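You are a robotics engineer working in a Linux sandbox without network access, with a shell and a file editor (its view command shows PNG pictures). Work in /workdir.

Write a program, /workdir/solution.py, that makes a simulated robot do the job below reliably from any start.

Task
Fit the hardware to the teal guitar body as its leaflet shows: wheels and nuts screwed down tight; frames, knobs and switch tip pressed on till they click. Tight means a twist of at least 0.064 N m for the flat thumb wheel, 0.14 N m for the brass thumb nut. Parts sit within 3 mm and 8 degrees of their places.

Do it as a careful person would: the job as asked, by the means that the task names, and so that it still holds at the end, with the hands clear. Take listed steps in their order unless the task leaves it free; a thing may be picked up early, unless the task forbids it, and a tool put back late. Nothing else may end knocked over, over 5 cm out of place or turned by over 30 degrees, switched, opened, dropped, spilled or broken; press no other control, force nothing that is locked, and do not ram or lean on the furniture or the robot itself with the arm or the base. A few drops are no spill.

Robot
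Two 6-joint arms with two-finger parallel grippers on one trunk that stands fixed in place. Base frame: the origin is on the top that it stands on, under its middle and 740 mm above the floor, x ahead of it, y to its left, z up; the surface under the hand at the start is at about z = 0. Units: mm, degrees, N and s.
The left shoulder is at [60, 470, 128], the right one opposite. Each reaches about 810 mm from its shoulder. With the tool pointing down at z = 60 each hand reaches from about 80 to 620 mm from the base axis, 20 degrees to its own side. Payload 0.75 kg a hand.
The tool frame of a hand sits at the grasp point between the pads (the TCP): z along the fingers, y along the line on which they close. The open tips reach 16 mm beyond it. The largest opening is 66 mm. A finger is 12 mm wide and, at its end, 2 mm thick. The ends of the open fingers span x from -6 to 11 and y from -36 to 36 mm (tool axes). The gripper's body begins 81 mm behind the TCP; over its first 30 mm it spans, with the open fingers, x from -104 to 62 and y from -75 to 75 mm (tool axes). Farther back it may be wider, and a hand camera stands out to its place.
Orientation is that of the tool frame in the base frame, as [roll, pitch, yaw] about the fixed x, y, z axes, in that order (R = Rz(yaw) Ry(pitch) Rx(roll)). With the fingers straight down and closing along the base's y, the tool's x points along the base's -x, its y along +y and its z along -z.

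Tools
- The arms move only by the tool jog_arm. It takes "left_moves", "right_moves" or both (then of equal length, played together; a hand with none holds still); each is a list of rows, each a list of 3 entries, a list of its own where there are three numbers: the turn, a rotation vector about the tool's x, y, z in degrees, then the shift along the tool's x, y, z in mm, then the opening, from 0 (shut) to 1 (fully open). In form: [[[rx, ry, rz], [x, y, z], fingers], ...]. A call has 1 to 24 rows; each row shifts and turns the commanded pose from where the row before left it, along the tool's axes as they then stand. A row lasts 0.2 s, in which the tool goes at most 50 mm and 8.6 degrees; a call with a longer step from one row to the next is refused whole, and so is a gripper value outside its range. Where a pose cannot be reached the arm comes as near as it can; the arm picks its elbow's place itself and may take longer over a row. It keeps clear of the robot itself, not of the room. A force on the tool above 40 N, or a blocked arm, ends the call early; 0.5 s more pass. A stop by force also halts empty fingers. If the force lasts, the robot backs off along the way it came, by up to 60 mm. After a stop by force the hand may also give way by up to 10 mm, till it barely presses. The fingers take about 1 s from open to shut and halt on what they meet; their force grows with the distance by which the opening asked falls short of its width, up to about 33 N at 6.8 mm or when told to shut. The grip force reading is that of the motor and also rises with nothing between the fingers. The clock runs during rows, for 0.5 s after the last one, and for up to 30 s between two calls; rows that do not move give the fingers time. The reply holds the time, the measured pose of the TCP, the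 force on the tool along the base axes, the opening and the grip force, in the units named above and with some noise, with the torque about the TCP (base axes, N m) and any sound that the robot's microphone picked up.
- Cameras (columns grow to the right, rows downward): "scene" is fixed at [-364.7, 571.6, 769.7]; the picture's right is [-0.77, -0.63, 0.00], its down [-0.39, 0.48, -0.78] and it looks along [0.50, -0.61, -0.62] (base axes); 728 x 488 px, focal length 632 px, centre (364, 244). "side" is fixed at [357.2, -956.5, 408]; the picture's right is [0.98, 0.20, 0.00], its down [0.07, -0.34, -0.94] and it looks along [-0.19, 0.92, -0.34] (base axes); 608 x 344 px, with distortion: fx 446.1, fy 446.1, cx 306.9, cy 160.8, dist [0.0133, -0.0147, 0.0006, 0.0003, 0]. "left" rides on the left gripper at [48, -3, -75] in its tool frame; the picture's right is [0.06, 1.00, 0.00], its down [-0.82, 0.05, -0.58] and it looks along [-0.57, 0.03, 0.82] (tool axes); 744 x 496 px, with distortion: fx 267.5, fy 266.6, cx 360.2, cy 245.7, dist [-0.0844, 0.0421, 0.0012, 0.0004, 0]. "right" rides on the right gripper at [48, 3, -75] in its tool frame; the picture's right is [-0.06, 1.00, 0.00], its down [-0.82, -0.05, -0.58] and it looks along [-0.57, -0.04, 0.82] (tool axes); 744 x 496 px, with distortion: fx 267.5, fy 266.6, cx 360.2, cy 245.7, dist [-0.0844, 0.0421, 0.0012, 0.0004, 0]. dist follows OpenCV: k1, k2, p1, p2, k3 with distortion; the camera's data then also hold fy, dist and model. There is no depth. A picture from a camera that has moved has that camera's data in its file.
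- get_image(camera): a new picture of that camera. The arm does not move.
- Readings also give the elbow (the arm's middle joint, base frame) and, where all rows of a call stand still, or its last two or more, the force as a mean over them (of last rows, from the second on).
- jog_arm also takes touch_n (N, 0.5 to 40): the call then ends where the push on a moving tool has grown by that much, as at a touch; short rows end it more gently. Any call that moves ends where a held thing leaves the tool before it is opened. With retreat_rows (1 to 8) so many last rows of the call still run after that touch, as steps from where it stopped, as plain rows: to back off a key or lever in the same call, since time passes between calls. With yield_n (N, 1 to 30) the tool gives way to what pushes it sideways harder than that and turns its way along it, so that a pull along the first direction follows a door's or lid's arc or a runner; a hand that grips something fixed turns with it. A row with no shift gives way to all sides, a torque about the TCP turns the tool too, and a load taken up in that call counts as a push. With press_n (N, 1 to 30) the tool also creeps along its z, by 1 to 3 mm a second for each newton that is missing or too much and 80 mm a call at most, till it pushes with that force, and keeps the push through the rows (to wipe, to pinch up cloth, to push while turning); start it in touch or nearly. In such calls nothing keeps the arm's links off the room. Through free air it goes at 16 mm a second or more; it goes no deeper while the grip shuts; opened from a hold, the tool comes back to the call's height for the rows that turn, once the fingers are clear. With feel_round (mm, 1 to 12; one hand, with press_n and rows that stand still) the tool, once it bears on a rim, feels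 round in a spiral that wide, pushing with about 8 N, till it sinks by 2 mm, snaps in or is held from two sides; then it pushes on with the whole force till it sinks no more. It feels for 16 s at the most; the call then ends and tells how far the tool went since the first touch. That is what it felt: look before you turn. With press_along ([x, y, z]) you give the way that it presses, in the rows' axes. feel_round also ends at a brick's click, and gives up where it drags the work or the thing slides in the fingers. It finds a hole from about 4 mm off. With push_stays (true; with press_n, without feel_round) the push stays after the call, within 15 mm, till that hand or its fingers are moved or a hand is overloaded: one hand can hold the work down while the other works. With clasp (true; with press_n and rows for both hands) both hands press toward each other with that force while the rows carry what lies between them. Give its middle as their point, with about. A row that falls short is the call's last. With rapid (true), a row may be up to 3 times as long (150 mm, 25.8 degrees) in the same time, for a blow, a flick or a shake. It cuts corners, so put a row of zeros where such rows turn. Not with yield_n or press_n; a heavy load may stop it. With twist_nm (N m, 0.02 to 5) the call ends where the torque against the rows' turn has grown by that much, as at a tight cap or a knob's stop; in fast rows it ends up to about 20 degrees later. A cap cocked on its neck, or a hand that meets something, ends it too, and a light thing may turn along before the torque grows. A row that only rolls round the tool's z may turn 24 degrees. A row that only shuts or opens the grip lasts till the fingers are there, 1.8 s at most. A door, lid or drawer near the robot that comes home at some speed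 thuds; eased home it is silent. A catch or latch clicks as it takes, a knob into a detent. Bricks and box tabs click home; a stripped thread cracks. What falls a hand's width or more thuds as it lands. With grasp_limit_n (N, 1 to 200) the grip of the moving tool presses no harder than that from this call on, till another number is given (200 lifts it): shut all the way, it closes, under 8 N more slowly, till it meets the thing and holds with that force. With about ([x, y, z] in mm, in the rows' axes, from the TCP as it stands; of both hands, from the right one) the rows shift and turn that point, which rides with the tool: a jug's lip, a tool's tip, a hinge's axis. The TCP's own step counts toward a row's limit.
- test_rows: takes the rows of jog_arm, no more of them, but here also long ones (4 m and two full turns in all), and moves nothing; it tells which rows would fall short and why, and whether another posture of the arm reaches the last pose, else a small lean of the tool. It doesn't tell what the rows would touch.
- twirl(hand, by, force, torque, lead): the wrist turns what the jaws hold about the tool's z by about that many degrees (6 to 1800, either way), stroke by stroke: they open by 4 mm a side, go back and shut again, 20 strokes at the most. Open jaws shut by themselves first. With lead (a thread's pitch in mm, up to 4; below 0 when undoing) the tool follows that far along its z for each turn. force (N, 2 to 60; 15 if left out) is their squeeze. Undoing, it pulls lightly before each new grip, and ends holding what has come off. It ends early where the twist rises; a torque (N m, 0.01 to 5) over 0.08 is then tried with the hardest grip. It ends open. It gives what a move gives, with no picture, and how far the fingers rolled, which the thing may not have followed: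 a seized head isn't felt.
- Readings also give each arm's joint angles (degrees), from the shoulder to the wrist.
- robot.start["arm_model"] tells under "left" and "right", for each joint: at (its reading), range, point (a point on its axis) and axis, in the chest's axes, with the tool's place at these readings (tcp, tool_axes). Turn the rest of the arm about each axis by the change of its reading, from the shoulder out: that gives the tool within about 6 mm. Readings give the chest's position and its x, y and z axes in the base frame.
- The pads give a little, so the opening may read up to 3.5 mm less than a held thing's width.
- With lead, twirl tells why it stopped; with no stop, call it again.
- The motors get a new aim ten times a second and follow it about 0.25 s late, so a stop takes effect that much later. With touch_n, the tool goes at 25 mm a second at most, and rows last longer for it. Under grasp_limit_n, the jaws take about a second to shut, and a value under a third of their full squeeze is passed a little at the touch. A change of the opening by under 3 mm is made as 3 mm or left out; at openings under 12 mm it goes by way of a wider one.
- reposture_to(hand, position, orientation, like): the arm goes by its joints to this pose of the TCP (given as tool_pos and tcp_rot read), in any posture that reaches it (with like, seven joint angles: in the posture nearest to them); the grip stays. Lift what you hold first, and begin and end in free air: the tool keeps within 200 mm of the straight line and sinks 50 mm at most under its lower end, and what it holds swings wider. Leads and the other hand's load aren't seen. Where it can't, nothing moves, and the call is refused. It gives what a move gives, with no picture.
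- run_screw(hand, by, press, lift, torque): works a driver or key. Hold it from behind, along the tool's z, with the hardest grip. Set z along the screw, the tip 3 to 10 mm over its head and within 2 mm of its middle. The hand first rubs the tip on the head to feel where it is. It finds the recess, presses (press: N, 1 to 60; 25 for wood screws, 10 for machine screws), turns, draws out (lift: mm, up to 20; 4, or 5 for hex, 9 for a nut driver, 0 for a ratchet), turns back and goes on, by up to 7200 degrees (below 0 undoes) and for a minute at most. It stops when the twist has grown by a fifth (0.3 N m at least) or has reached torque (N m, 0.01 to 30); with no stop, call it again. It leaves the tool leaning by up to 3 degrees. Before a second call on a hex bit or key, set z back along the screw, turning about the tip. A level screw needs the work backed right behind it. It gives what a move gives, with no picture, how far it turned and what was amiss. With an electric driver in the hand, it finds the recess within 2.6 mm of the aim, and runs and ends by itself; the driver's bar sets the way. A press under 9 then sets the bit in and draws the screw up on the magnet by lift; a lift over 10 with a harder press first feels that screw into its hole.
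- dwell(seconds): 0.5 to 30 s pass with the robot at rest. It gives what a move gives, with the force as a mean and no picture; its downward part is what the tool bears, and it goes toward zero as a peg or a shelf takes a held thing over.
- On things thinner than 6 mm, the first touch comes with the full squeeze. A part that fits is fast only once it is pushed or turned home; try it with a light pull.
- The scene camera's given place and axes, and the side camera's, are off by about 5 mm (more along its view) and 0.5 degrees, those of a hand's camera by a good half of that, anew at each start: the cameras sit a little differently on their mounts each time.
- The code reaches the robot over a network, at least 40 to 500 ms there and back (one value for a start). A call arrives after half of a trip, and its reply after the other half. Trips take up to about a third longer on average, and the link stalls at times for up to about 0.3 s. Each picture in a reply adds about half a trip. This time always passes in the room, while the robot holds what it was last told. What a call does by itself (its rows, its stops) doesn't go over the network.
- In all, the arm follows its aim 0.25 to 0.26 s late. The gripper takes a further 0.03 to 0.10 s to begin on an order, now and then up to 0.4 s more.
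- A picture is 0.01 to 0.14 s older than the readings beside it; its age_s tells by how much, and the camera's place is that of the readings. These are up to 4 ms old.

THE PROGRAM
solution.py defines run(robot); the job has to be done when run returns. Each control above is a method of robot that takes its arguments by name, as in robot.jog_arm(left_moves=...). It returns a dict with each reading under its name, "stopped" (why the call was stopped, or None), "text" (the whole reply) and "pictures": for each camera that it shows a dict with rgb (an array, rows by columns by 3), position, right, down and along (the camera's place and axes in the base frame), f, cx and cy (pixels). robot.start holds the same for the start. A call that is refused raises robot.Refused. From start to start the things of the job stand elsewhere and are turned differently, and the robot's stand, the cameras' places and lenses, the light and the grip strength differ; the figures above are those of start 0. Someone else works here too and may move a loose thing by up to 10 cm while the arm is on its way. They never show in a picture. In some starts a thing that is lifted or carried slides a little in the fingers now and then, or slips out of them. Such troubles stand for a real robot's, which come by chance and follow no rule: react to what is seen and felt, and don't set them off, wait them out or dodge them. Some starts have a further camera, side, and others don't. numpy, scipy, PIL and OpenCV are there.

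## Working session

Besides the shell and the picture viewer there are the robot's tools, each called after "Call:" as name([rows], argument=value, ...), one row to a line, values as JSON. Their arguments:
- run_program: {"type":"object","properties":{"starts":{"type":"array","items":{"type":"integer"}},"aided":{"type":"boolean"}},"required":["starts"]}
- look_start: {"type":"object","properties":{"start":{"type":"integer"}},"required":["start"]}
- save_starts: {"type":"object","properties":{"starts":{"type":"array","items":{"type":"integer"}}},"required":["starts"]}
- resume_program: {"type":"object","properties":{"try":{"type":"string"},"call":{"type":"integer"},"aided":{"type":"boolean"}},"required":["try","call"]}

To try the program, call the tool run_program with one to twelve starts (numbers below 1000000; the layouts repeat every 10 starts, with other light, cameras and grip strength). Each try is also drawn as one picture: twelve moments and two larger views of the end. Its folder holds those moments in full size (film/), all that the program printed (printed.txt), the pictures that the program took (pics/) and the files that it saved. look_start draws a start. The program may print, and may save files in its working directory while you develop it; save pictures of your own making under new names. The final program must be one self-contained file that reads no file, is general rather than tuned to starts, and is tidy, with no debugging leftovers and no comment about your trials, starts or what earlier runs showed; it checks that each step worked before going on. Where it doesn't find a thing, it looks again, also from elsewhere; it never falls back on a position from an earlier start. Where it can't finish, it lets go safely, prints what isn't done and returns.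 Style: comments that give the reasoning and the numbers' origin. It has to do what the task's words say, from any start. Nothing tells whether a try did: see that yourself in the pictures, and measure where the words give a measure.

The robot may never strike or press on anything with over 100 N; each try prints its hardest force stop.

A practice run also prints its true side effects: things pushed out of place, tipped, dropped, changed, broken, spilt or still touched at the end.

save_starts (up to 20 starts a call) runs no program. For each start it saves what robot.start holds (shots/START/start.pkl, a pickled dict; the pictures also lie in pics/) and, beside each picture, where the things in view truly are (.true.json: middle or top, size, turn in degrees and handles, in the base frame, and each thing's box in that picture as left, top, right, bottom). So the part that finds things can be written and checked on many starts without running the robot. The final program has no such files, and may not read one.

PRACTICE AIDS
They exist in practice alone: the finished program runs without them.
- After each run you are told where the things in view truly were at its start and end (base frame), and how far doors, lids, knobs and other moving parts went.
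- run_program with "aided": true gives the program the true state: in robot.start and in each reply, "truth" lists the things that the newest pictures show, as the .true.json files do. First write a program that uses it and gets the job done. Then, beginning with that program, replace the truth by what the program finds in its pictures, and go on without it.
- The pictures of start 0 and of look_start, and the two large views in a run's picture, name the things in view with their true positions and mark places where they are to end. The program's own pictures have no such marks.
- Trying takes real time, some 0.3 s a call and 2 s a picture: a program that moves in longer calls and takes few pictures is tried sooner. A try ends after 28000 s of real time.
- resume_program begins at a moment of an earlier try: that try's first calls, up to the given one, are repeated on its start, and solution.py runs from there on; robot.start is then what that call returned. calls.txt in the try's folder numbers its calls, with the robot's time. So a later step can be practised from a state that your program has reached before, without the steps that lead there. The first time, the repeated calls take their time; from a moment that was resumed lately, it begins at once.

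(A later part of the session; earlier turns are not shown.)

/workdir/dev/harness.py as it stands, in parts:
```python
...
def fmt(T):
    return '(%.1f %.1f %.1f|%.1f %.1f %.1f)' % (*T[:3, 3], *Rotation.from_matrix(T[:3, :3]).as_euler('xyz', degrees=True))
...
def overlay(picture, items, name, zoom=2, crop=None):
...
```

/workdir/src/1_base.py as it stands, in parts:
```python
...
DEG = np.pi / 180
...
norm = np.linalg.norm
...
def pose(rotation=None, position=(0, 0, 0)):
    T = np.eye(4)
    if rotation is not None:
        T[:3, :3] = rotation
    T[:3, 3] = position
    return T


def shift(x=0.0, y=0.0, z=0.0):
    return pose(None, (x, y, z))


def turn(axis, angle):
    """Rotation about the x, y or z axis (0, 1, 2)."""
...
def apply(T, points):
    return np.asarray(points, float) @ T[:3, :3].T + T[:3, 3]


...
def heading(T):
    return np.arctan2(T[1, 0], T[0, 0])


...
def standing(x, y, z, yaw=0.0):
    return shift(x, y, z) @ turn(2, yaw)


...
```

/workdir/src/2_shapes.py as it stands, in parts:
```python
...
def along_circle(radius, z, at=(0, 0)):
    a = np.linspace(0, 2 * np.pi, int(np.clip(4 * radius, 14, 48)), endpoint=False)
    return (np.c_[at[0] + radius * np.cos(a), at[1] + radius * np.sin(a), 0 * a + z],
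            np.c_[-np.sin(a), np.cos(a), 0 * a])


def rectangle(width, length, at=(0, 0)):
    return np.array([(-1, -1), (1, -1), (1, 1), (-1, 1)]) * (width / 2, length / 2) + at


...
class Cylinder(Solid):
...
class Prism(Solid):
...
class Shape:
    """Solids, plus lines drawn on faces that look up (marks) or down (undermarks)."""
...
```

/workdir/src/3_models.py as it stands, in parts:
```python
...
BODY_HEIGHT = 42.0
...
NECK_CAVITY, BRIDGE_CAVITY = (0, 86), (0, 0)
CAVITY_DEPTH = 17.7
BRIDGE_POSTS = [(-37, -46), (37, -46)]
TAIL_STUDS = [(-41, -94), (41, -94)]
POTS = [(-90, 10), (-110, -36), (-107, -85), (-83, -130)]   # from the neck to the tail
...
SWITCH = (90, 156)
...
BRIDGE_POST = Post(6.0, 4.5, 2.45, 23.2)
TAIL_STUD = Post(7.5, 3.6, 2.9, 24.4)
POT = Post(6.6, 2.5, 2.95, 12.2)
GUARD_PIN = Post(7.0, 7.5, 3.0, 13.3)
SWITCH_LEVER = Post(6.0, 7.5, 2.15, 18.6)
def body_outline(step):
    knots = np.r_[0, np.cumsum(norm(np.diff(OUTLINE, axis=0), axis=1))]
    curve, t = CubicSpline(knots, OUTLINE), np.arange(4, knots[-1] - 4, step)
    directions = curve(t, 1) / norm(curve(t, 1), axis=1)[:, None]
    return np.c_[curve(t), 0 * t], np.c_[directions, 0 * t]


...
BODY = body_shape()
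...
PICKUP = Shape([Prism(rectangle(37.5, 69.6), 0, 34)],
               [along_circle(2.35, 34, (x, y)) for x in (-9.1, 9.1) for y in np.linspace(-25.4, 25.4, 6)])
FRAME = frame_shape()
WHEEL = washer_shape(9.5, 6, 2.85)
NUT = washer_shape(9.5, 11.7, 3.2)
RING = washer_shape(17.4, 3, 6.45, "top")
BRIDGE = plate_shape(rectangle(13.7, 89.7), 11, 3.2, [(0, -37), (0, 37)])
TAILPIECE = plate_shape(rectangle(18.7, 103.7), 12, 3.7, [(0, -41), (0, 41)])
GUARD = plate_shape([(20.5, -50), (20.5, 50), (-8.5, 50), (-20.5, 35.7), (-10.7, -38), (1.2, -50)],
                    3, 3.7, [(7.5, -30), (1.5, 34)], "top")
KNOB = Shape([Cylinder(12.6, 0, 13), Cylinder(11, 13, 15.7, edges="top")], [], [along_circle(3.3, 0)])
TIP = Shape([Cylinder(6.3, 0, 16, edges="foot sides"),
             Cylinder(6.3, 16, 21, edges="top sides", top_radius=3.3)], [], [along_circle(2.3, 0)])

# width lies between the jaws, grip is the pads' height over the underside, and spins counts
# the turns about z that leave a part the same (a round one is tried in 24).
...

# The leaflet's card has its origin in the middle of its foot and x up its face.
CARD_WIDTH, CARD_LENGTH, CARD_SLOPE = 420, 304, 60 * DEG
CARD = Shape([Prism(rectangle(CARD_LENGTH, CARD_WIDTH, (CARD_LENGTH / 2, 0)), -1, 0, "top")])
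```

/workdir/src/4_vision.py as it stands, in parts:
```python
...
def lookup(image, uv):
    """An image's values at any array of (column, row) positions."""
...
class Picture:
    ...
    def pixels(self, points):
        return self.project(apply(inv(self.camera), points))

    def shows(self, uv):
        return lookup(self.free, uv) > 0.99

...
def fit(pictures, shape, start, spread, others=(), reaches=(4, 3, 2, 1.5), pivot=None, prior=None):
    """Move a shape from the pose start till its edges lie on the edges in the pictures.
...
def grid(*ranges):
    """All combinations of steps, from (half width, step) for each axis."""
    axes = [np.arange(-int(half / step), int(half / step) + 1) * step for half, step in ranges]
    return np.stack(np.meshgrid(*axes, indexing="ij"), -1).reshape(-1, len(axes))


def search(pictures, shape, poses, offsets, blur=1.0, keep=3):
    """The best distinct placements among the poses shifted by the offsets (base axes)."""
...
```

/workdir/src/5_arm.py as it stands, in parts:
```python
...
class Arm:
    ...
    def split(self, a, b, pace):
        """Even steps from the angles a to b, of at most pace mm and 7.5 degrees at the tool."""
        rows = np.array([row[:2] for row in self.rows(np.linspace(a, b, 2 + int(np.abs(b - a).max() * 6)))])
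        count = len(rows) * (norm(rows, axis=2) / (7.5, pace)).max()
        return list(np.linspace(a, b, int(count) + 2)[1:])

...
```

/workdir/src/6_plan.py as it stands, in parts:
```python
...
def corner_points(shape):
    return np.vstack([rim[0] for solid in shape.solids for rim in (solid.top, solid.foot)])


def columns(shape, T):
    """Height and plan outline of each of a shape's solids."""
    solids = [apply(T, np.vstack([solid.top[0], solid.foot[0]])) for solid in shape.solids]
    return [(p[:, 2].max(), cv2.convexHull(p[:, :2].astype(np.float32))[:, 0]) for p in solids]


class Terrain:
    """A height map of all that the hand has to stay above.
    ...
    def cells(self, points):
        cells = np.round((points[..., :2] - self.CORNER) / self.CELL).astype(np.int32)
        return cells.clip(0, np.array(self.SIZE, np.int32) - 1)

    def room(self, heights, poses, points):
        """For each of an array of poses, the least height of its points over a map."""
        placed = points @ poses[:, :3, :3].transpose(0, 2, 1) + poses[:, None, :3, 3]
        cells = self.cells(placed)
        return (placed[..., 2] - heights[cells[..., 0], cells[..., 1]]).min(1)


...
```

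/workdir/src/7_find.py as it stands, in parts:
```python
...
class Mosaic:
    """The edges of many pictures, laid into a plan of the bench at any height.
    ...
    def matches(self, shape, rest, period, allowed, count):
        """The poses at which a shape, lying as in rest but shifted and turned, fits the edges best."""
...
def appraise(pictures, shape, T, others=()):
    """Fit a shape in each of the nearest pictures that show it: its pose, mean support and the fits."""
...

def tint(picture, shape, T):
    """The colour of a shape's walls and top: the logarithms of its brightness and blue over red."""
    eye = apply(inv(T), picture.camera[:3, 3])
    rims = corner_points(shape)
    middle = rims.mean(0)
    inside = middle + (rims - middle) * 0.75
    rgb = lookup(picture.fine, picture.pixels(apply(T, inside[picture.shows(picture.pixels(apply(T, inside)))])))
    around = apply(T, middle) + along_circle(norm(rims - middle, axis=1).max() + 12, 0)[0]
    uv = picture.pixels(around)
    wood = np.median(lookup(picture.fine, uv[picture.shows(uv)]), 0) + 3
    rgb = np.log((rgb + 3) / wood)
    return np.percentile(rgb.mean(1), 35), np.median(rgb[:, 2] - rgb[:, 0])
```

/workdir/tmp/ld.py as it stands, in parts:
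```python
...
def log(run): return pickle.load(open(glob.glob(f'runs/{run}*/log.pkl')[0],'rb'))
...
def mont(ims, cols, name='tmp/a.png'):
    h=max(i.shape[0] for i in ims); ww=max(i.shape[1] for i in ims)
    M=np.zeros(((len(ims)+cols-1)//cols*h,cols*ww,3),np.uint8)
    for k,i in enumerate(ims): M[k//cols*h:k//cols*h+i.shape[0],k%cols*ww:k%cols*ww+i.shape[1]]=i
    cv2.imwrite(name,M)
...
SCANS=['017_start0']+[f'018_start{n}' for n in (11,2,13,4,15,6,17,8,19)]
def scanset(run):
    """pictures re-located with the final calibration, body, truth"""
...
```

```bash
cd /workdir; python3 - <<'E'
s=open('/workdir/src/3_models.py').read()
a=s.index('# width lies between'); b=s.index("# The leaflet's card")
s=s[:a]+'''# width lies between the jaws and grip is the pads' height over the underside.  spins counts the
# turns about z that leave a part the same; a round one is tried in 24.  colour is what tint()
# gives for it, and perches are the heights of the racks on which it may stand.
Kind = namedtuple("Kind", "name shape width length height grip spins colour perches")
ROUND = 24
SILVER, BLACK, YELLOW = (0.4, 0.45), (-0.7, 0.45), (0.1, -0.6)
PICKGUARD = Kind("pickguard", GUARD, 36, 100, 3, 2, 1, SILVER, [14])
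BLACK_TAILPIECE = Kind("tailpiece", TAILPIECE, 18.7, 103.7, 12, 6.5, 2, BLACK, [])
SILVER_PICKUP = Kind("silver pickup", PICKUP, 37.5, 69.6, 34, 27, 2, SILVER, [])
BLACK_PICKUP = Kind("black pickup", PICKUP, 37.5, 69.6, 34, 27, 2, BLACK, [])
CREAM_FRAME = Kind("pickup frame", FRAME, 47.2, 90, 9, 5.5, 2, (-0.15, 0.05), [])
SILVER_BRIDGE = Kind("bridge", BRIDGE, 13.7, 89.7, 14, 6.5, 2, SILVER, [])
SWITCH_RING = Kind("switch ring", RING, 34.8, 34.8, 3, 3, ROUND, BLACK, [14])
BLACK_KNOB = Kind("black knob", KNOB, 25.2, 25.2, 15.7, 7.5, ROUND, BLACK, [6])
GOLD_KNOB = Kind("gold knob", KNOB, 25.2, 25.2, 15.7, 7.5, ROUND, YELLOW, [6])
THUMB_WHEEL = Kind("thumb wheel", WHEEL, 19, 19, 6, 4.5, ROUND, SILVER, [12])
THUMB_NUT = Kind("thumb nut", NUT, 19, 19, 11.7, 7, ROUND, YELLOW, [6])
SWITCH_TIP = Kind("switch tip", TIP, 12.6, 12.6, 21, 11, ROUND, (0.4, 0.25), [6])
# Large things are sought first, as a small shape can match a piece of one.
KINDS = [PICKGUARD, BLACK_TAILPIECE, SILVER_PICKUP, BLACK_PICKUP, CREAM_FRAME, SILVER_BRIDGE,
         SWITCH_RING, BLACK_KNOB, GOLD_KNOB, THUMB_WHEEL, THUMB_NUT, SWITCH_TIP]

# The wheels' rack has its origin between the two wheels; the other rack has it under the ring.
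WHEEL_RACK = Shape([Prism(rectangle(165, 110, (55, 0)), 0, 6, "top")]
                   + [Cylinder(2.5, 6, 18, (x, y), "") for x in (0, 55, 110) for y in (-27.5, 27.5)])
RING_RACK = Shape([Prism(rectangle(195, 52, (70, 0)), 0, 6, "top"),
                   Prism(rectangle(150, 16, (68, 0)), 6, 13, "")])

'''+s[b:]
s+='''

# ---------------------------------------------------------------- the leaflet's steps
# Heights are of a part's underside over the body's top: entry where it first meets its post or
# cavity, rest where it stops without being pressed or turned, seat where it ends.

Step = namedtuple("Step", "kind at yaw entry rest seat finish")
ACROSS = np.pi / 2
STEPS = [
    Step(SILVER_PICKUP, NECK_CAVITY, ACROSS, 0, -CAVITY_DEPTH, -CAVITY_DEPTH, None),
    Step(BLACK_PICKUP, BRIDGE_CAVITY, ACROSS, 0, -CAVITY_DEPTH, -CAVITY_DEPTH, None),
    *[Step(CREAM_FRAME, at, ACROSS, 16.3, 1, 0, "press") for at in (NECK_CAVITY, BRIDGE_CAVITY)],
    *[Step(THUMB_WHEEL, at, 0, BRIDGE_POST.top, 7.5, 4.5, "screw") for at in BRIDGE_POSTS],
    Step(BLACK_TAILPIECE, (0, -94), ACROSS, TAIL_STUD.top, 3.6, 3.6, None),
    Step(SILVER_BRIDGE, (0, -46), ACROSS, BRIDGE_POST.top, 10.5, 10.5, None),
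    *[Step(THUMB_NUT, at, 0, TAIL_STUD.top, 21.6, 15.6, "screw") for at in TAIL_STUDS],
    Step(SWITCH_RING, SWITCH, 0, SWITCH_LEVER.shoulder, 0, 0, None),
    Step(PICKGUARD, (-75.5, 100), 0, GUARD_PIN.top, 7.5, 7.5, None),
    Step(SWITCH_TIP, SWITCH, 0, SWITCH_LEVER.top, 9, 8, "press"),
    *[Step(BLACK_KNOB, at, 0, POT.top, 3.3, 2.5, "press") for at in POTS[2:]],
    *[Step(GOLD_KNOB, at, 0, POT.top, 3.3, 2.5, "press") for at in POTS[:2]]]
'''
open('/workdir/src/3_models.py','w').write(s)

s=open('/workdir/src/7_find.py').read()
s=s[:s.index('def tint')]+'''def tint(picture, shape, T):
    """A shape's colour against the wood round it, as logarithms: brightness, and blue over red."""
    rims = corner_points(shape)
    middle = rims.mean(0)
    inside = picture.pixels(apply(T, middle + 0.75 * (rims - middle)))
    around = picture.pixels(apply(T, middle) + along_circle(norm(rims - middle, axis=1).max() + 12, 0)[0])
    rgb, wood = (lookup(picture.fine, uv[picture.shows(uv) | ~picture.shows(uv).any()]) + 3
                 for uv in (inside, around))
    rgb = np.log(rgb / np.median(wood, 0))
    return np.percentile(rgb.mean(1), 35), np.median(rgb[:, 2] - rgb[:, 0])


def colour_gap(kind, fits):
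    """How unlike the kind a fitted thing looks.  Glare bleaches brass, so the yellowest view counts."""
    tints = np.array([tint(picture, kind.shape, f.pose) for picture, f in fits])
    return (0.3 * abs(tints[:, 0].mean().clip(BLACK[0], SILVER[0]) - kind.colour[0])
            + abs(tints[:, 1].min().clip(-0.3, 0.4) - np.clip(kind.colour[1], -0.3, 0.4)))


def lying(kind):
    return shift(z=kind.width / 2) @ turn(0, np.pi / 2) @ shift(z=-kind.height / 2)


def disc(radius, at):
    return along_circle(radius, 0, at)[0][:, :2]


class Part:
    def __init__(self, kind, pose):
        self.kind, self.pose = kind, pose


class Bench:
    """What is known to be where."""

    LEAST_SUPPORT = 0.5   # true parts have 0.55 to 1 in views from above, other things under 0.45

    def __init__(self, arms, body):
        self.body, self.loose, self.done, self.racks = body, [], [], {}
        # Till the leaflet has been found, all the bench behind the guitar is left alone.
        self.card, self.card_margin = standing(*apply(body, (175, 60, 0))[:2], 0), 90
        octagon = 110 * np.c_[np.cos((np.arange(8) + 0.5) * np.pi / 4), np.sin((np.arange(8) + 0.5) * np.pi / 4)]
        # The robot's trunk and the arms' feet, and the other jobs that lie left and right of this one.
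        self.fixtures = [(75, disc(48, (0, 0))), (500, disc(30, (-15, 0))),
                         (40, rectangle(1000, 400, (300, 675))), (300, rectangle(300, 400, (660, 700))),
                         (100, rectangle(1000, 300, (300, -750)))]
        for arm in arms:
            self.fixtures += [(14, octagon + arm.shoulder[:2]), (300, disc(66, arm.shoulder[:2]))]

    def seat(self, step, body=None):
        return (self.body if body is None else body) @ standing(*step.at, step.seat, step.yaw)

    def fitted(self, body=None):
        return [(step.kind.shape, self.seat(step, body)) for step in self.done]

    def terrain(self, without=None, racks=True):
        things = [(BODY, self.body)] + self.fitted()
        things += [(part.kind.shape, part.pose) for part in self.loose if part is not without]
        things += list(self.racks.items()) if racks else []
        found = [column for thing in things for column in columns(*thing)]
        found.append((self.body[2, 3], apply(self.body, body_outline(6)[0])[:, :2]))
        # The leaflet leans back as a staircase; behind it stands the wall.
        for depth in range(0, 160, 10):
            strip = rectangle(200 - depth, CARD_WIDTH + 2 * self.card_margin, (100 + depth / 2, 0))
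            found.append(((depth + 15) * np.tan(CARD_SLOPE), apply(self.card, np.c_[strip, np.zeros(4)])[:, :2]))
        found.append((500, rectangle(400, 1800, (self.card[0, 3] + 360, 0))))
        return Terrain(self.fixtures + found)

    def find_card(self, pictures):
        starts = [self.card @ turn(2, yaw * DEG) @ turn(1, -CARD_SLOPE) for yaw in np.arange(-9, 10, 1.5)]
        best = max((fit(pictures, CARD, T, (20, 20, 2, 0.003, 0.003, 0.1), pivot=shift(*T[:3, 3]), reaches=(8, 5, 3, 2))
                    for T in search(pictures, CARD, starts, grid((75, 3), (120, 3), (0, 1)), blur=2.5)),
                   key=lambda f: f.support)
        if best.support > 0.35:
            self.card, self.card_margin = standing(*best.pose[:2, 3], 0, heading(best.pose)), 10

    def missing(self, kind):
        wanted = sum(step.kind is kind and step not in self.done for step in STEPS)
        return wanted - sum(part.kind is kind for part in self.loose)

    def rests(self, kind):
        """The ways in which a part may lie, each with the turn after which it looks the same."""
        if kind is SWITCH_TIP:
            return [(shift(z=z) @ lying(kind), 2 * np.pi) for z in [0] + kind.perches]
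        return [(shift(z=z), 0 if kind.spins == ROUND else 2 * np.pi / kind.spins) for z in kind.perches + [0]]

    def find_parts(self, pictures):
        """Add the missing parts that the pictures show to the loose ones."""
        mosaic = Mosaic(pictures)
        for kind in KINDS:
            if self.missing(kind) > 0:
                self.find_kind(kind, mosaic)
        self.find_racks(pictures)

    def find_kind(self, kind, mosaic):
        terrain, found = self.terrain(racks=False), []
        for rest, period in self.rests(kind):
            floor = apply(rest, corner_points(kind.shape))[:, 2].min()
            for T in mosaic.matches(kind.shape, rest, period, lambda at: terrain.bears(at, floor), 6):
                T, support, fits = appraise(mosaic.pictures, kind.shape, T)
                if support > self.LEAST_SUPPORT:
                    gap = colour_gap(kind, fits) if floor < BODY_HEIGHT / 2 else 0
                    note('   cand', kind.name, fmt(T), round(support, 2), round(gap, 2), len(fits))   #D
                    found += [(support - gap / 2, T)] if gap < 0.55 else []
        for _, T in sorted(found, key=lambda f: -f[0]):
            rims = apply(T, corner_points(kind.shape))
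            if self.missing(kind) > 0 and terrain.bears(rims, rims[:, 2].min()).mean() > 0.7:
                self.loose.append(Part(kind, T))
                terrain = self.terrain(racks=False)

    def find_racks(self, pictures):
        """The racks lie under the parts that are perched on them."""
        wheels, rings, guards = ([part.pose[:3, 3] for part in self.loose if part.kind is kind
                                  and abs(part.pose[2, 3] - kind.perches[0]) < 4]
                                 for kind in (THUMB_WHEEL, SWITCH_RING, PICKGUARD))
        if len(wheels) == 2:
            x, y, _ = wheels[1] - wheels[0]
            options = [standing(*np.mean(wheels, 0)[:2], 0, np.arctan2(y, x) + side * np.pi / 2) for side in (-1, 1)]
            self.racks[WHEEL_RACK] = max(options, key=lambda T: fit(pictures, WHEEL_RACK, T, [0.1] * 3 + [1e-3] * 3, reaches=(3,)).support)
        if rings and guards:
            x, y, _ = guards[0] - rings[0]
            self.racks[RING_RACK] = standing(*rings[0][:2], 0, np.arctan2(y, x))
'''
open('/workdir/src/7_find.py','w').write(s)
s=open('/workdir/src/6_plan.py').read()
s=s.replace('''    def room(self, heights''','''    def bears(self, points, floor):
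        """Where a thing can lie with its underside at this height; racks are up to 14 mm tall."""
        under = floor - self.near[tuple(self.cells(points).T)]
        return (under > -3) & (under < 17)

    def room(self, heights''')
open('/workdir/src/6_plan.py','w').write(s)
E
cat > tmp/t5.py <<'E'
exec(open('tmp/ld.py').read())
LOG=[]
def note(*a): LOG.append(' '.join(map(str,a)))
def one(run):
    cv2.setNumThreads(1); LOG.clear()
    P,B,T,arms=scanset(run); t=time.time(); b=Bench(list(arms.values()),B)
    b.find_card([p for p in P if p.tag=='card']); P=[p for p in P if p.tag=='scan']
    b.find_parts(P); s=f'{run} {time.time()-t:.0f}s card {fmt(b.card)} missing {[k.name for k in KINDS if b.missing(k)]}'
    for p in b.loose:
        tt=min(T,key=lambda t:norm(np.array(t['centre'][:2])-p.pose[:2,3])); d=p.pose[:3,3]-(*tt['centre'][:2],tt['foot_top_z'][0])
        if p.kind is SWITCH_TIP: s+=f'\n    tip {fmt(p.pose)} '+' '.join(l[-12:] for l in LOG if 'tip' in l); tip=p
        elif not all(w in tt['name'] for w in p.kind.name.split()) or norm(d[:2])>12 or abs(d[2])>3.5: s+=f'\n    ?? {p.kind.name} {tt["name"]} {d}'
    s+=' racks '+' '.join(fmt(T) for T in b.racks.values())
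    pickle.dump((b.card,[(p.kind.name,p.pose) for p in b.loose],list(b.racks.values())),open(f'tmp/bench_{run}.pkl','wb')); open(f'tmp/cand_{run}.txt','w').write('\n'.join(LOG))
    im=np.zeros((260,260,3),np.uint8)
    if not b.missing(SWITCH_TIP):
        p=appraise(P,TIP,tip.pose)[2][0][0]; u,v=p.pixels(tip.pose[None,:3,3])[0].astype(int); big=np.pad(overlay(p,[(TIP,tip.pose)],'',3),((130,130),(130,130),(0,0))); im=big[3*v:3*v+260,3*u:3*u+260]
    return s,im
if __name__=='__main__':
    from multiprocessing import Pool
    R=Pool(2).map(one,SCANS); print('\n'.join(r[0] for r in R)); mont([r[1] for r in R],5)
E
python3 tmp/t5.py
```

```text
017_start0 15s card (523.2 42.8 0.0|0.0 0.0 1.9) missing []
    ?? silver pickup black pickup [-0.84 -4.22 -0.44]
    ?? black pickup silver pickup [-1.57 -4.67 -1.54]
    tip (208.8 -313.4 6.2|90.0 0.0 -120.5)  0.68 0.16 4  0.56 0.16 4  0.71 0.16 4  0.72 0.15 4  0.58 0.15 4  0.55 0.15 4 racks (385.5 -303.3 0.0|0.0 0.0 -93.7) (431.2 233.2 0.0|0.0 0.0 90.2)
018_start11 16s card (536.0 7.1 0.0|0.0 0.0 -0.6) missing []
    ?? silver pickup black pickup [ 0.51 -0.22 -0.41]
    ?? black pickup silver pickup [ 1.36  0.87 -0.75]
    ?? black knob black guitar knob [6.01 5.65 5.73]
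    ?? black knob black guitar knob [ 5.88 -2.36  5.86]
    tip (585.7 -305.5 6.2|90.0 -0.0 -177.4)  0.82 0.39 4  0.82 0.39 4  0.82 0.39 4 ) 0.76 0.4 4  0.74 0.41 4 racks (389.3 -309.5 0.0|0.0 0.0 -90.6) (451.2 243.5 0.0|0.0 0.0 91.5)
018_start2 16s card (515.6 -26.5 0.0|0.0 0.0 0.8) missing []
    ?? silver pickup black pickup [ 1.01 -0.55 -0.69]
    ?? black pickup silver pickup [ 0.1  -1.42 -1.01]
    ?? black knob black guitar knob [ 0.62 -0.46  5.75]
    tip (249.0 -282.5 6.3|90.0 0.0 -107.6)  0.55 0.13 4  0.67 0.18 4  0.59 0.13 4  0.51 0.12 4  0.52 0.13 4  0.58 0.14 4  0.56 0.13 4  0.57 0.08 4  0.59 0.17 4 racks (392.9 -305.8 0.0|0.0 0.0 -89.6) (496.5 251.0 0.0|0.0 0.0 93.4)
018_start13 16s card (508.5 -62.3 0.0|0.0 0.0 0.6) missing []
    ?? silver pickup black pickup [ 2.19 -7.89  1.19]
    ?? black pickup silver pickup [ 1.29 -6.78 -0.85]
    tip (319.2 -393.5 6.1|90.0 0.0 -164.1)  0.65 0.05 4  0.55 0.05 4 ) 0.6 0.03 4  0.52 0.36 4 ) 0.5 0.39 4  0.57 0.72 1  0.54 0.82 1 racks (382.0 -309.6 0.0|0.0 0.0 -90.0) (438.5 224.5 0.0|0.0 0.0 88.3)
018_start4 16s card (517.4 -16.6 0.0|0.0 0.0 2.1) missing []
    ?? silver pickup black pickup [ 3.5   2.42 -1.17]
    ?? black pickup silver pickup [ 2.87  3.42 -1.73]
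    tip (362.2 -412.0 12.2|90.0 0.0 -33.3)  0.55 0.04 4  0.69 0.01 4  0.53 0.02 4  0.52 0.16 4 racks (409.4 -333.0 0.0|0.0 0.0 -91.0) (481.2 265.9 0.0|0.0 0.0 64.4)
018_start15 16s card (525.6 57.7 0.0|0.0 0.0 -0.4) missing ['thumb nut']
    ?? silver pickup black pickup [ 3.65 -2.45 -1.03]
    ?? black pickup silver pickup [ 1.99 -2.9  -1.45]
    tip (81.8 -293.8 6.2|90.0 -0.0 -58.1)  0.66 0.03 4  0.72 0.03 4  0.61 0.03 4  0.62 0.03 4 racks (389.9 -309.5 0.0|0.0 0.0 -90.6) (439.6 224.0 0.0|0.0 0.0 92.4)
018_start6 16s card (520.7 -35.8 0.0|0.0 0.0 -1.0) missing []
    tip (160.5 96.6 12.3|89.9 0.0 -36.0) ) 0.54 0.4 4 ) 0.53 0.1 4  0.52 0.01 4  0.56 0.03 4  0.53 0.13 4 racks (386.0 -350.9 0.0|0.0 0.0 -82.2) (371.2 229.7 0.0|0.0 0.0 64.8)
018_start17 16s card (527.2 -32.0 0.0|0.0 0.0 -1.8) missing []
    ?? black knob black guitar knob [7.81 3.45 5.77]
    tip (155.0 -250.3 6.2|90.0 0.0 -132.9)  0.72 0.03 4  0.72 0.04 4  0.72 0.04 4  0.76 0.04 4  0.71 0.04 4  0.75 0.04 4  0.53 0.04 4  0.57 0.04 4  0.54 0.04 4  0.53 0.03 4  0.53 0.04 4  0.54 0.04 4 racks (411.2 -322.7 0.0|0.0 0.0 -79.2) (448.7 267.1 0.0|0.0 0.0 86.5)
018_start8 15s card (515.9 -25.4 0.0|0.0 0.0 -0.5) missing []
    ?? black knob black guitar knob [-5.92 -1.79  5.84]
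    ?? black knob black guitar knob [-4.69  0.66  5.62]
    tip (512.9 -282.4 6.2|90.0 0.0 -150.9)  0.58 0.06 4  0.51 0.13 4  0.57 0.06 4  0.52 0.06 4 ) 0.6 0.08 4  0.56 0.06 4  0.54 0.07 4  0.54 0.07 4 racks (352.9 -317.2 0.0|0.0 0.0 -86.8) (518.4 262.6 0.0|0.0 0.0 117.3)
018_start19 15s card (524.8 -28.1 0.0|0.0 0.0 2.2) missing []
    tip (98.2 -370.1 6.2|90.0 -0.0 102.7)  0.64 0.44 4  0.68 0.43 4  0.66 0.43 4  0.67 0.44 4  0.57 0.17 4  0.59 0.15 4 ) 0.6 0.44 4  0.52 0.45 4  0.58 0.44 4  0.53 0.43 4 racks (351.8 -334.9 0.0|0.0 0.0 -93.3) (502.9 251.2 0.0|0.0 0.0 69.6)
```

View /workdir/tmp/a.png

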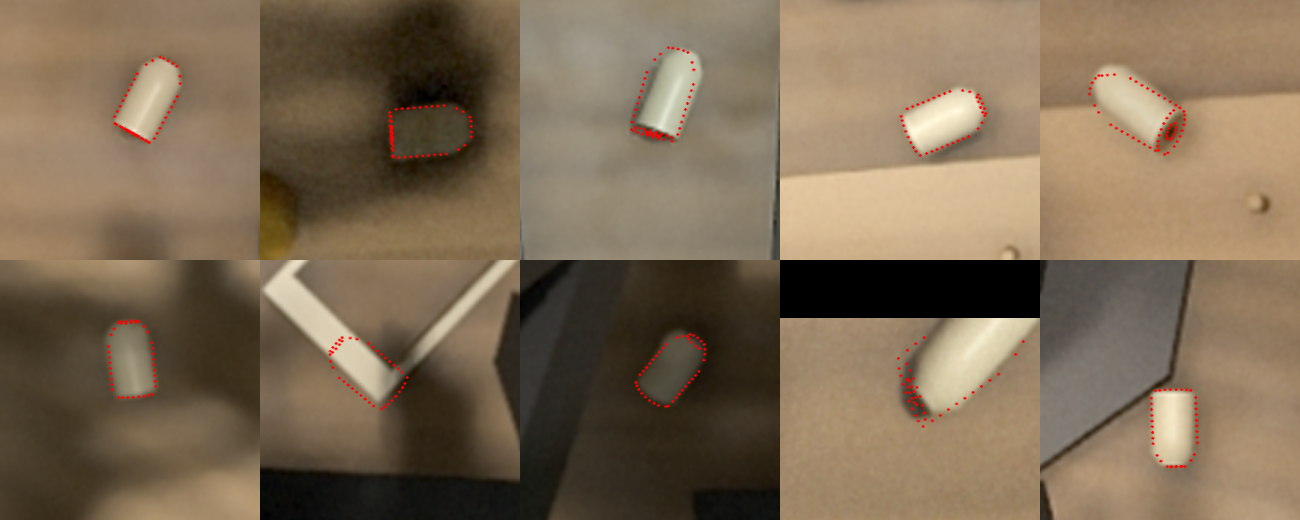

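```bash
cd /workdir; ls -la . src dev tmp | head -120; wc -l src/*
```

```text
.:
total 112
drwxr-xr-x 11 agent agent  4096 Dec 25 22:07 .
drwxr-xr-x 22 root  root   4096 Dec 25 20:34 ..
drwxr-xr-x  2 agent agent  4096 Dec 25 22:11 __pycache__
drwxr-xr-x  2 agent agent  4096 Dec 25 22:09 dev
-rwxr-xr-x  1 agent agent   245 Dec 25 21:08 mk.sh
drwxr-xr-x  3 agent agent  4096 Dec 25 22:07 old
drwxr-xr-x  2 agent agent  4096 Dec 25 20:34 pics
drwxr-xr-x 27 agent agent  4096 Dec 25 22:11 runs
drwxr-xr-x 22 agent agent  4096 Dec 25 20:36 shots
-rw-r--r--  1 agent agent 54186 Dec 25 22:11 solution.py
drwxr-xr-x  2 agent agent  4096 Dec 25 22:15 src
drwxr-xr-x  3 agent agent  4096 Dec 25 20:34 start0
drwxr-xr-x  3 agent agent  4096 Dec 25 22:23 tmp

dev:
total 76
drwxr-xr-x  2 agent agent 4096 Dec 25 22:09 .
drwxr-xr-x 11 agent agent 4096 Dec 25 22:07 ..
-rw-r--r--  1 agent agent  978 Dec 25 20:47 cam.py
-rw-r--r--  1 agent agent 5512 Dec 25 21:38 common.py
-rw-r--r--  1 agent agent  489 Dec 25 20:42 e1.py
-rw-r--r--  1 agent agent 1945 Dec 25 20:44 e2.py
-rw-r--r--  1 agent agent 2844 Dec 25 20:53 eng.py
-rw-r--r--  1 agent agent 3849 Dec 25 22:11 harness.py
-rw-r--r--  1 agent agent 3076 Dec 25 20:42 kin.py
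-rw-r--r--  1 agent agent 2935 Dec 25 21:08 x1.py
-rw-r--r--  1 agent agent 1701 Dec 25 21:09 x2.py
-rw-r--r--  1 agent agent 1136 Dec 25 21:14 x3.py
-rw-r--r--  1 agent agent  836 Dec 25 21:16 x4.py
-rw-r--r--  1 agent agent 1026 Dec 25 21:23 x5.py
-rw-r--r--  1 agent agent 1246 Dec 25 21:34 x6.py
-rw-r--r--  1 agent agent 1580 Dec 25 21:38 x7.py
-rw-r--r--  1 agent agent 3372 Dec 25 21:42 x8.py
-rw-r--r--  1 agent agent 2829 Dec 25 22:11 x9.py

src:
total 92
drwxr-xr-x  2 agent agent  4096 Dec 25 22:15 .
drwxr-xr-x 11 agent agent  4096 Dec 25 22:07 ..
-rw-r--r--  1 agent agent  1646 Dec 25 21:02 1_base.py
-rw-r--r--  1 agent agent  5976 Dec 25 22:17 2_shapes.py
-rw-r--r--  1 agent agent  8670 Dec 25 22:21 3_models.py
-rw-r--r--  1 agent agent 13684 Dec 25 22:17 4_vision.py
-rw-r--r--  1 agent agent 12494 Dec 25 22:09 5_arm.py
-rw-r--r--  1 agent agent  8844 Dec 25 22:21 6_plan.py
-rw-r--r--  1 agent agent 12406 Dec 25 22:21 7_find.py

tmp:
total 60056
drwxr-xr-x  3 agent agent     4096 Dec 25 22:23 .
drwxr-xr-x 11 agent agent     4096 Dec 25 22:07 ..
-rw-r--r--  1 agent agent   585589 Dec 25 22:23 a.png
-rw-r--r--  1 agent agent      406 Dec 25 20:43 an1.py
-rw-r--r--  1 agent agent      748 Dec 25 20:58 an2.py
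-rw-r--r--  1 agent agent      746 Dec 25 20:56 arm1.py
-rw-r--r--  1 agent agent   862224 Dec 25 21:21 b.png
-rw-r--r--  1 agent agent     2175 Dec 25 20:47 ba0.pkl
-rw-r--r--  1 agent agent     2532 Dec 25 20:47 ba0.py
-rw-r--r--  1 agent agent     7429 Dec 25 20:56 ba1.pkl
-rw-r--r--  1 agent agent     7513 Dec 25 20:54 ba1.py
-rw-r--r--  1 agent agent     3529 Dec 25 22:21 bench_017_start0.pkl
-rw-r--r--  1 agent agent     3529 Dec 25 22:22 bench_018_start11.pkl
-rw-r--r--  1 agent agent     3529 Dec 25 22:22 bench_018_start13.pkl
-rw-r--r--  1 agent agent     3365 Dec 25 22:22 bench_018_start15.pkl
-rw-r--r--  1 agent agent     3529 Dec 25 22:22 bench_018_start17.pkl
-rw-r--r--  1 agent agent     3529 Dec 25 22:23 bench_018_start19.pkl
-rw-r--r--  1 agent agent     3529 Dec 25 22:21 bench_018_start2.pkl
-rw-r--r--  1 agent agent     3529 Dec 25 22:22 bench_018_start4.pkl
-rw-r--r--  1 agent agent     3529 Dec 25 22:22 bench_018_start6.pkl
-rw-r--r--  1 agent agent     3529 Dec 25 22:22 bench_018_start8.pkl
-rw-r--r--  1 agent agent     2707 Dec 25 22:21 cand_017_start0.txt
-rw-r--r--  1 agent agent     2881 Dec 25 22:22 cand_018_start11.txt
-rw-r--r--  1 agent agent     2692 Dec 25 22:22 cand_018_start13.txt
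-rw-r--r--  1 agent agent     2369 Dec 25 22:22 cand_018_start15.txt
-rw-r--r--  1 agent agent     3159 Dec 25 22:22 cand_018_start17.txt
-rw-r--r--  1 agent agent     3648 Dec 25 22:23 cand_018_start19.txt
-rw-r--r--  1 agent agent     2788 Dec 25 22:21 cand_018_start2.txt
-rw-r--r--  1 agent agent     2691 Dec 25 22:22 cand_018_start4.txt
-rw-r--r--  1 agent agent     3011 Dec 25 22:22 cand_018_start6.txt
-rw-r--r--  1 agent agent     3396 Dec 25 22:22 cand_018_start8.txt
-rw-r--r--  1 agent agent     1662 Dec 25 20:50 fing.py
-rw-r--r--  1 agent agent     3662 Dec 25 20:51 fing2.py
-rw-r--r--  1 agent agent   164947 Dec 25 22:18 found.pkl
-rw-r--r--  1 agent agent     3866 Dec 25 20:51 fs.pkl
-rw-r--r--  1 agent agent 53143832 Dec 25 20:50 fv.pkl
-rw-r--r--  1 agent agent     1026 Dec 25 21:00 gb.py
-rw-r--r--  1 agent agent     1586 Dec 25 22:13 ld.py
-rw-r--r--  1 agent agent     1207 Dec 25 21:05 maps.py
-rw-r--r--  1 agent agent      330 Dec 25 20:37 mont.py
-rw-r--r--  1 agent agent      719 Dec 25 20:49 mosaic.py
-rwxr-xr-x  1 agent agent       93 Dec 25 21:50 n.sh
-rw-r--r--  1 agent agent      521 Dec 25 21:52 raw.py
-rw-r--r--  1 agent agent     1215 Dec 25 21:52 reg.py
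-rw-r--r--  1 agent agent      870 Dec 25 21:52 reg2.py
-rw-r--r--  1 agent agent  2117172 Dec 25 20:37 scenes0.png
-rw-r--r--  1 agent agent  2200397 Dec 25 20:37 scenes1.png
-rw-r--r--  1 agent agent  2189991 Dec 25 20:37 scenes2.png
drwxr-xr-x  2 agent agent     4096 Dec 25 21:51 sel
-rw-r--r--  1 agent agent      606 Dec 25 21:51 show.py
-rw-r--r--  1 agent agent      514 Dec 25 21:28 st.py
-rw-r--r--  1 agent agent      944 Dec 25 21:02 t1.py
-rw-r--r--  1 agent agent     1338 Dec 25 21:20 t2.py
-rw-r--r--  1 agent agent     1524 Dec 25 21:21 t3.py
-rw-r--r--  1 agent agent     1042 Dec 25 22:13 t4.py
-rw-r--r--  1 agent agent     1517 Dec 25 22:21 t5.py
-rw-r--r--  1 agent agent      459 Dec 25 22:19 t6.py
-rw-r--r--  1 agent agent     2220 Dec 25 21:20 tune.py
-rw-r--r--  1 agent agent      388 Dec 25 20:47 v.py
   71 src/1_base.py
  117 src/2_shapes.py
  152 src/3_models.py
  261 src/4_vision.py
  260 src/5_arm.py
  180 src/6_plan.py
  223 src/7_find.py
 1264 total
```

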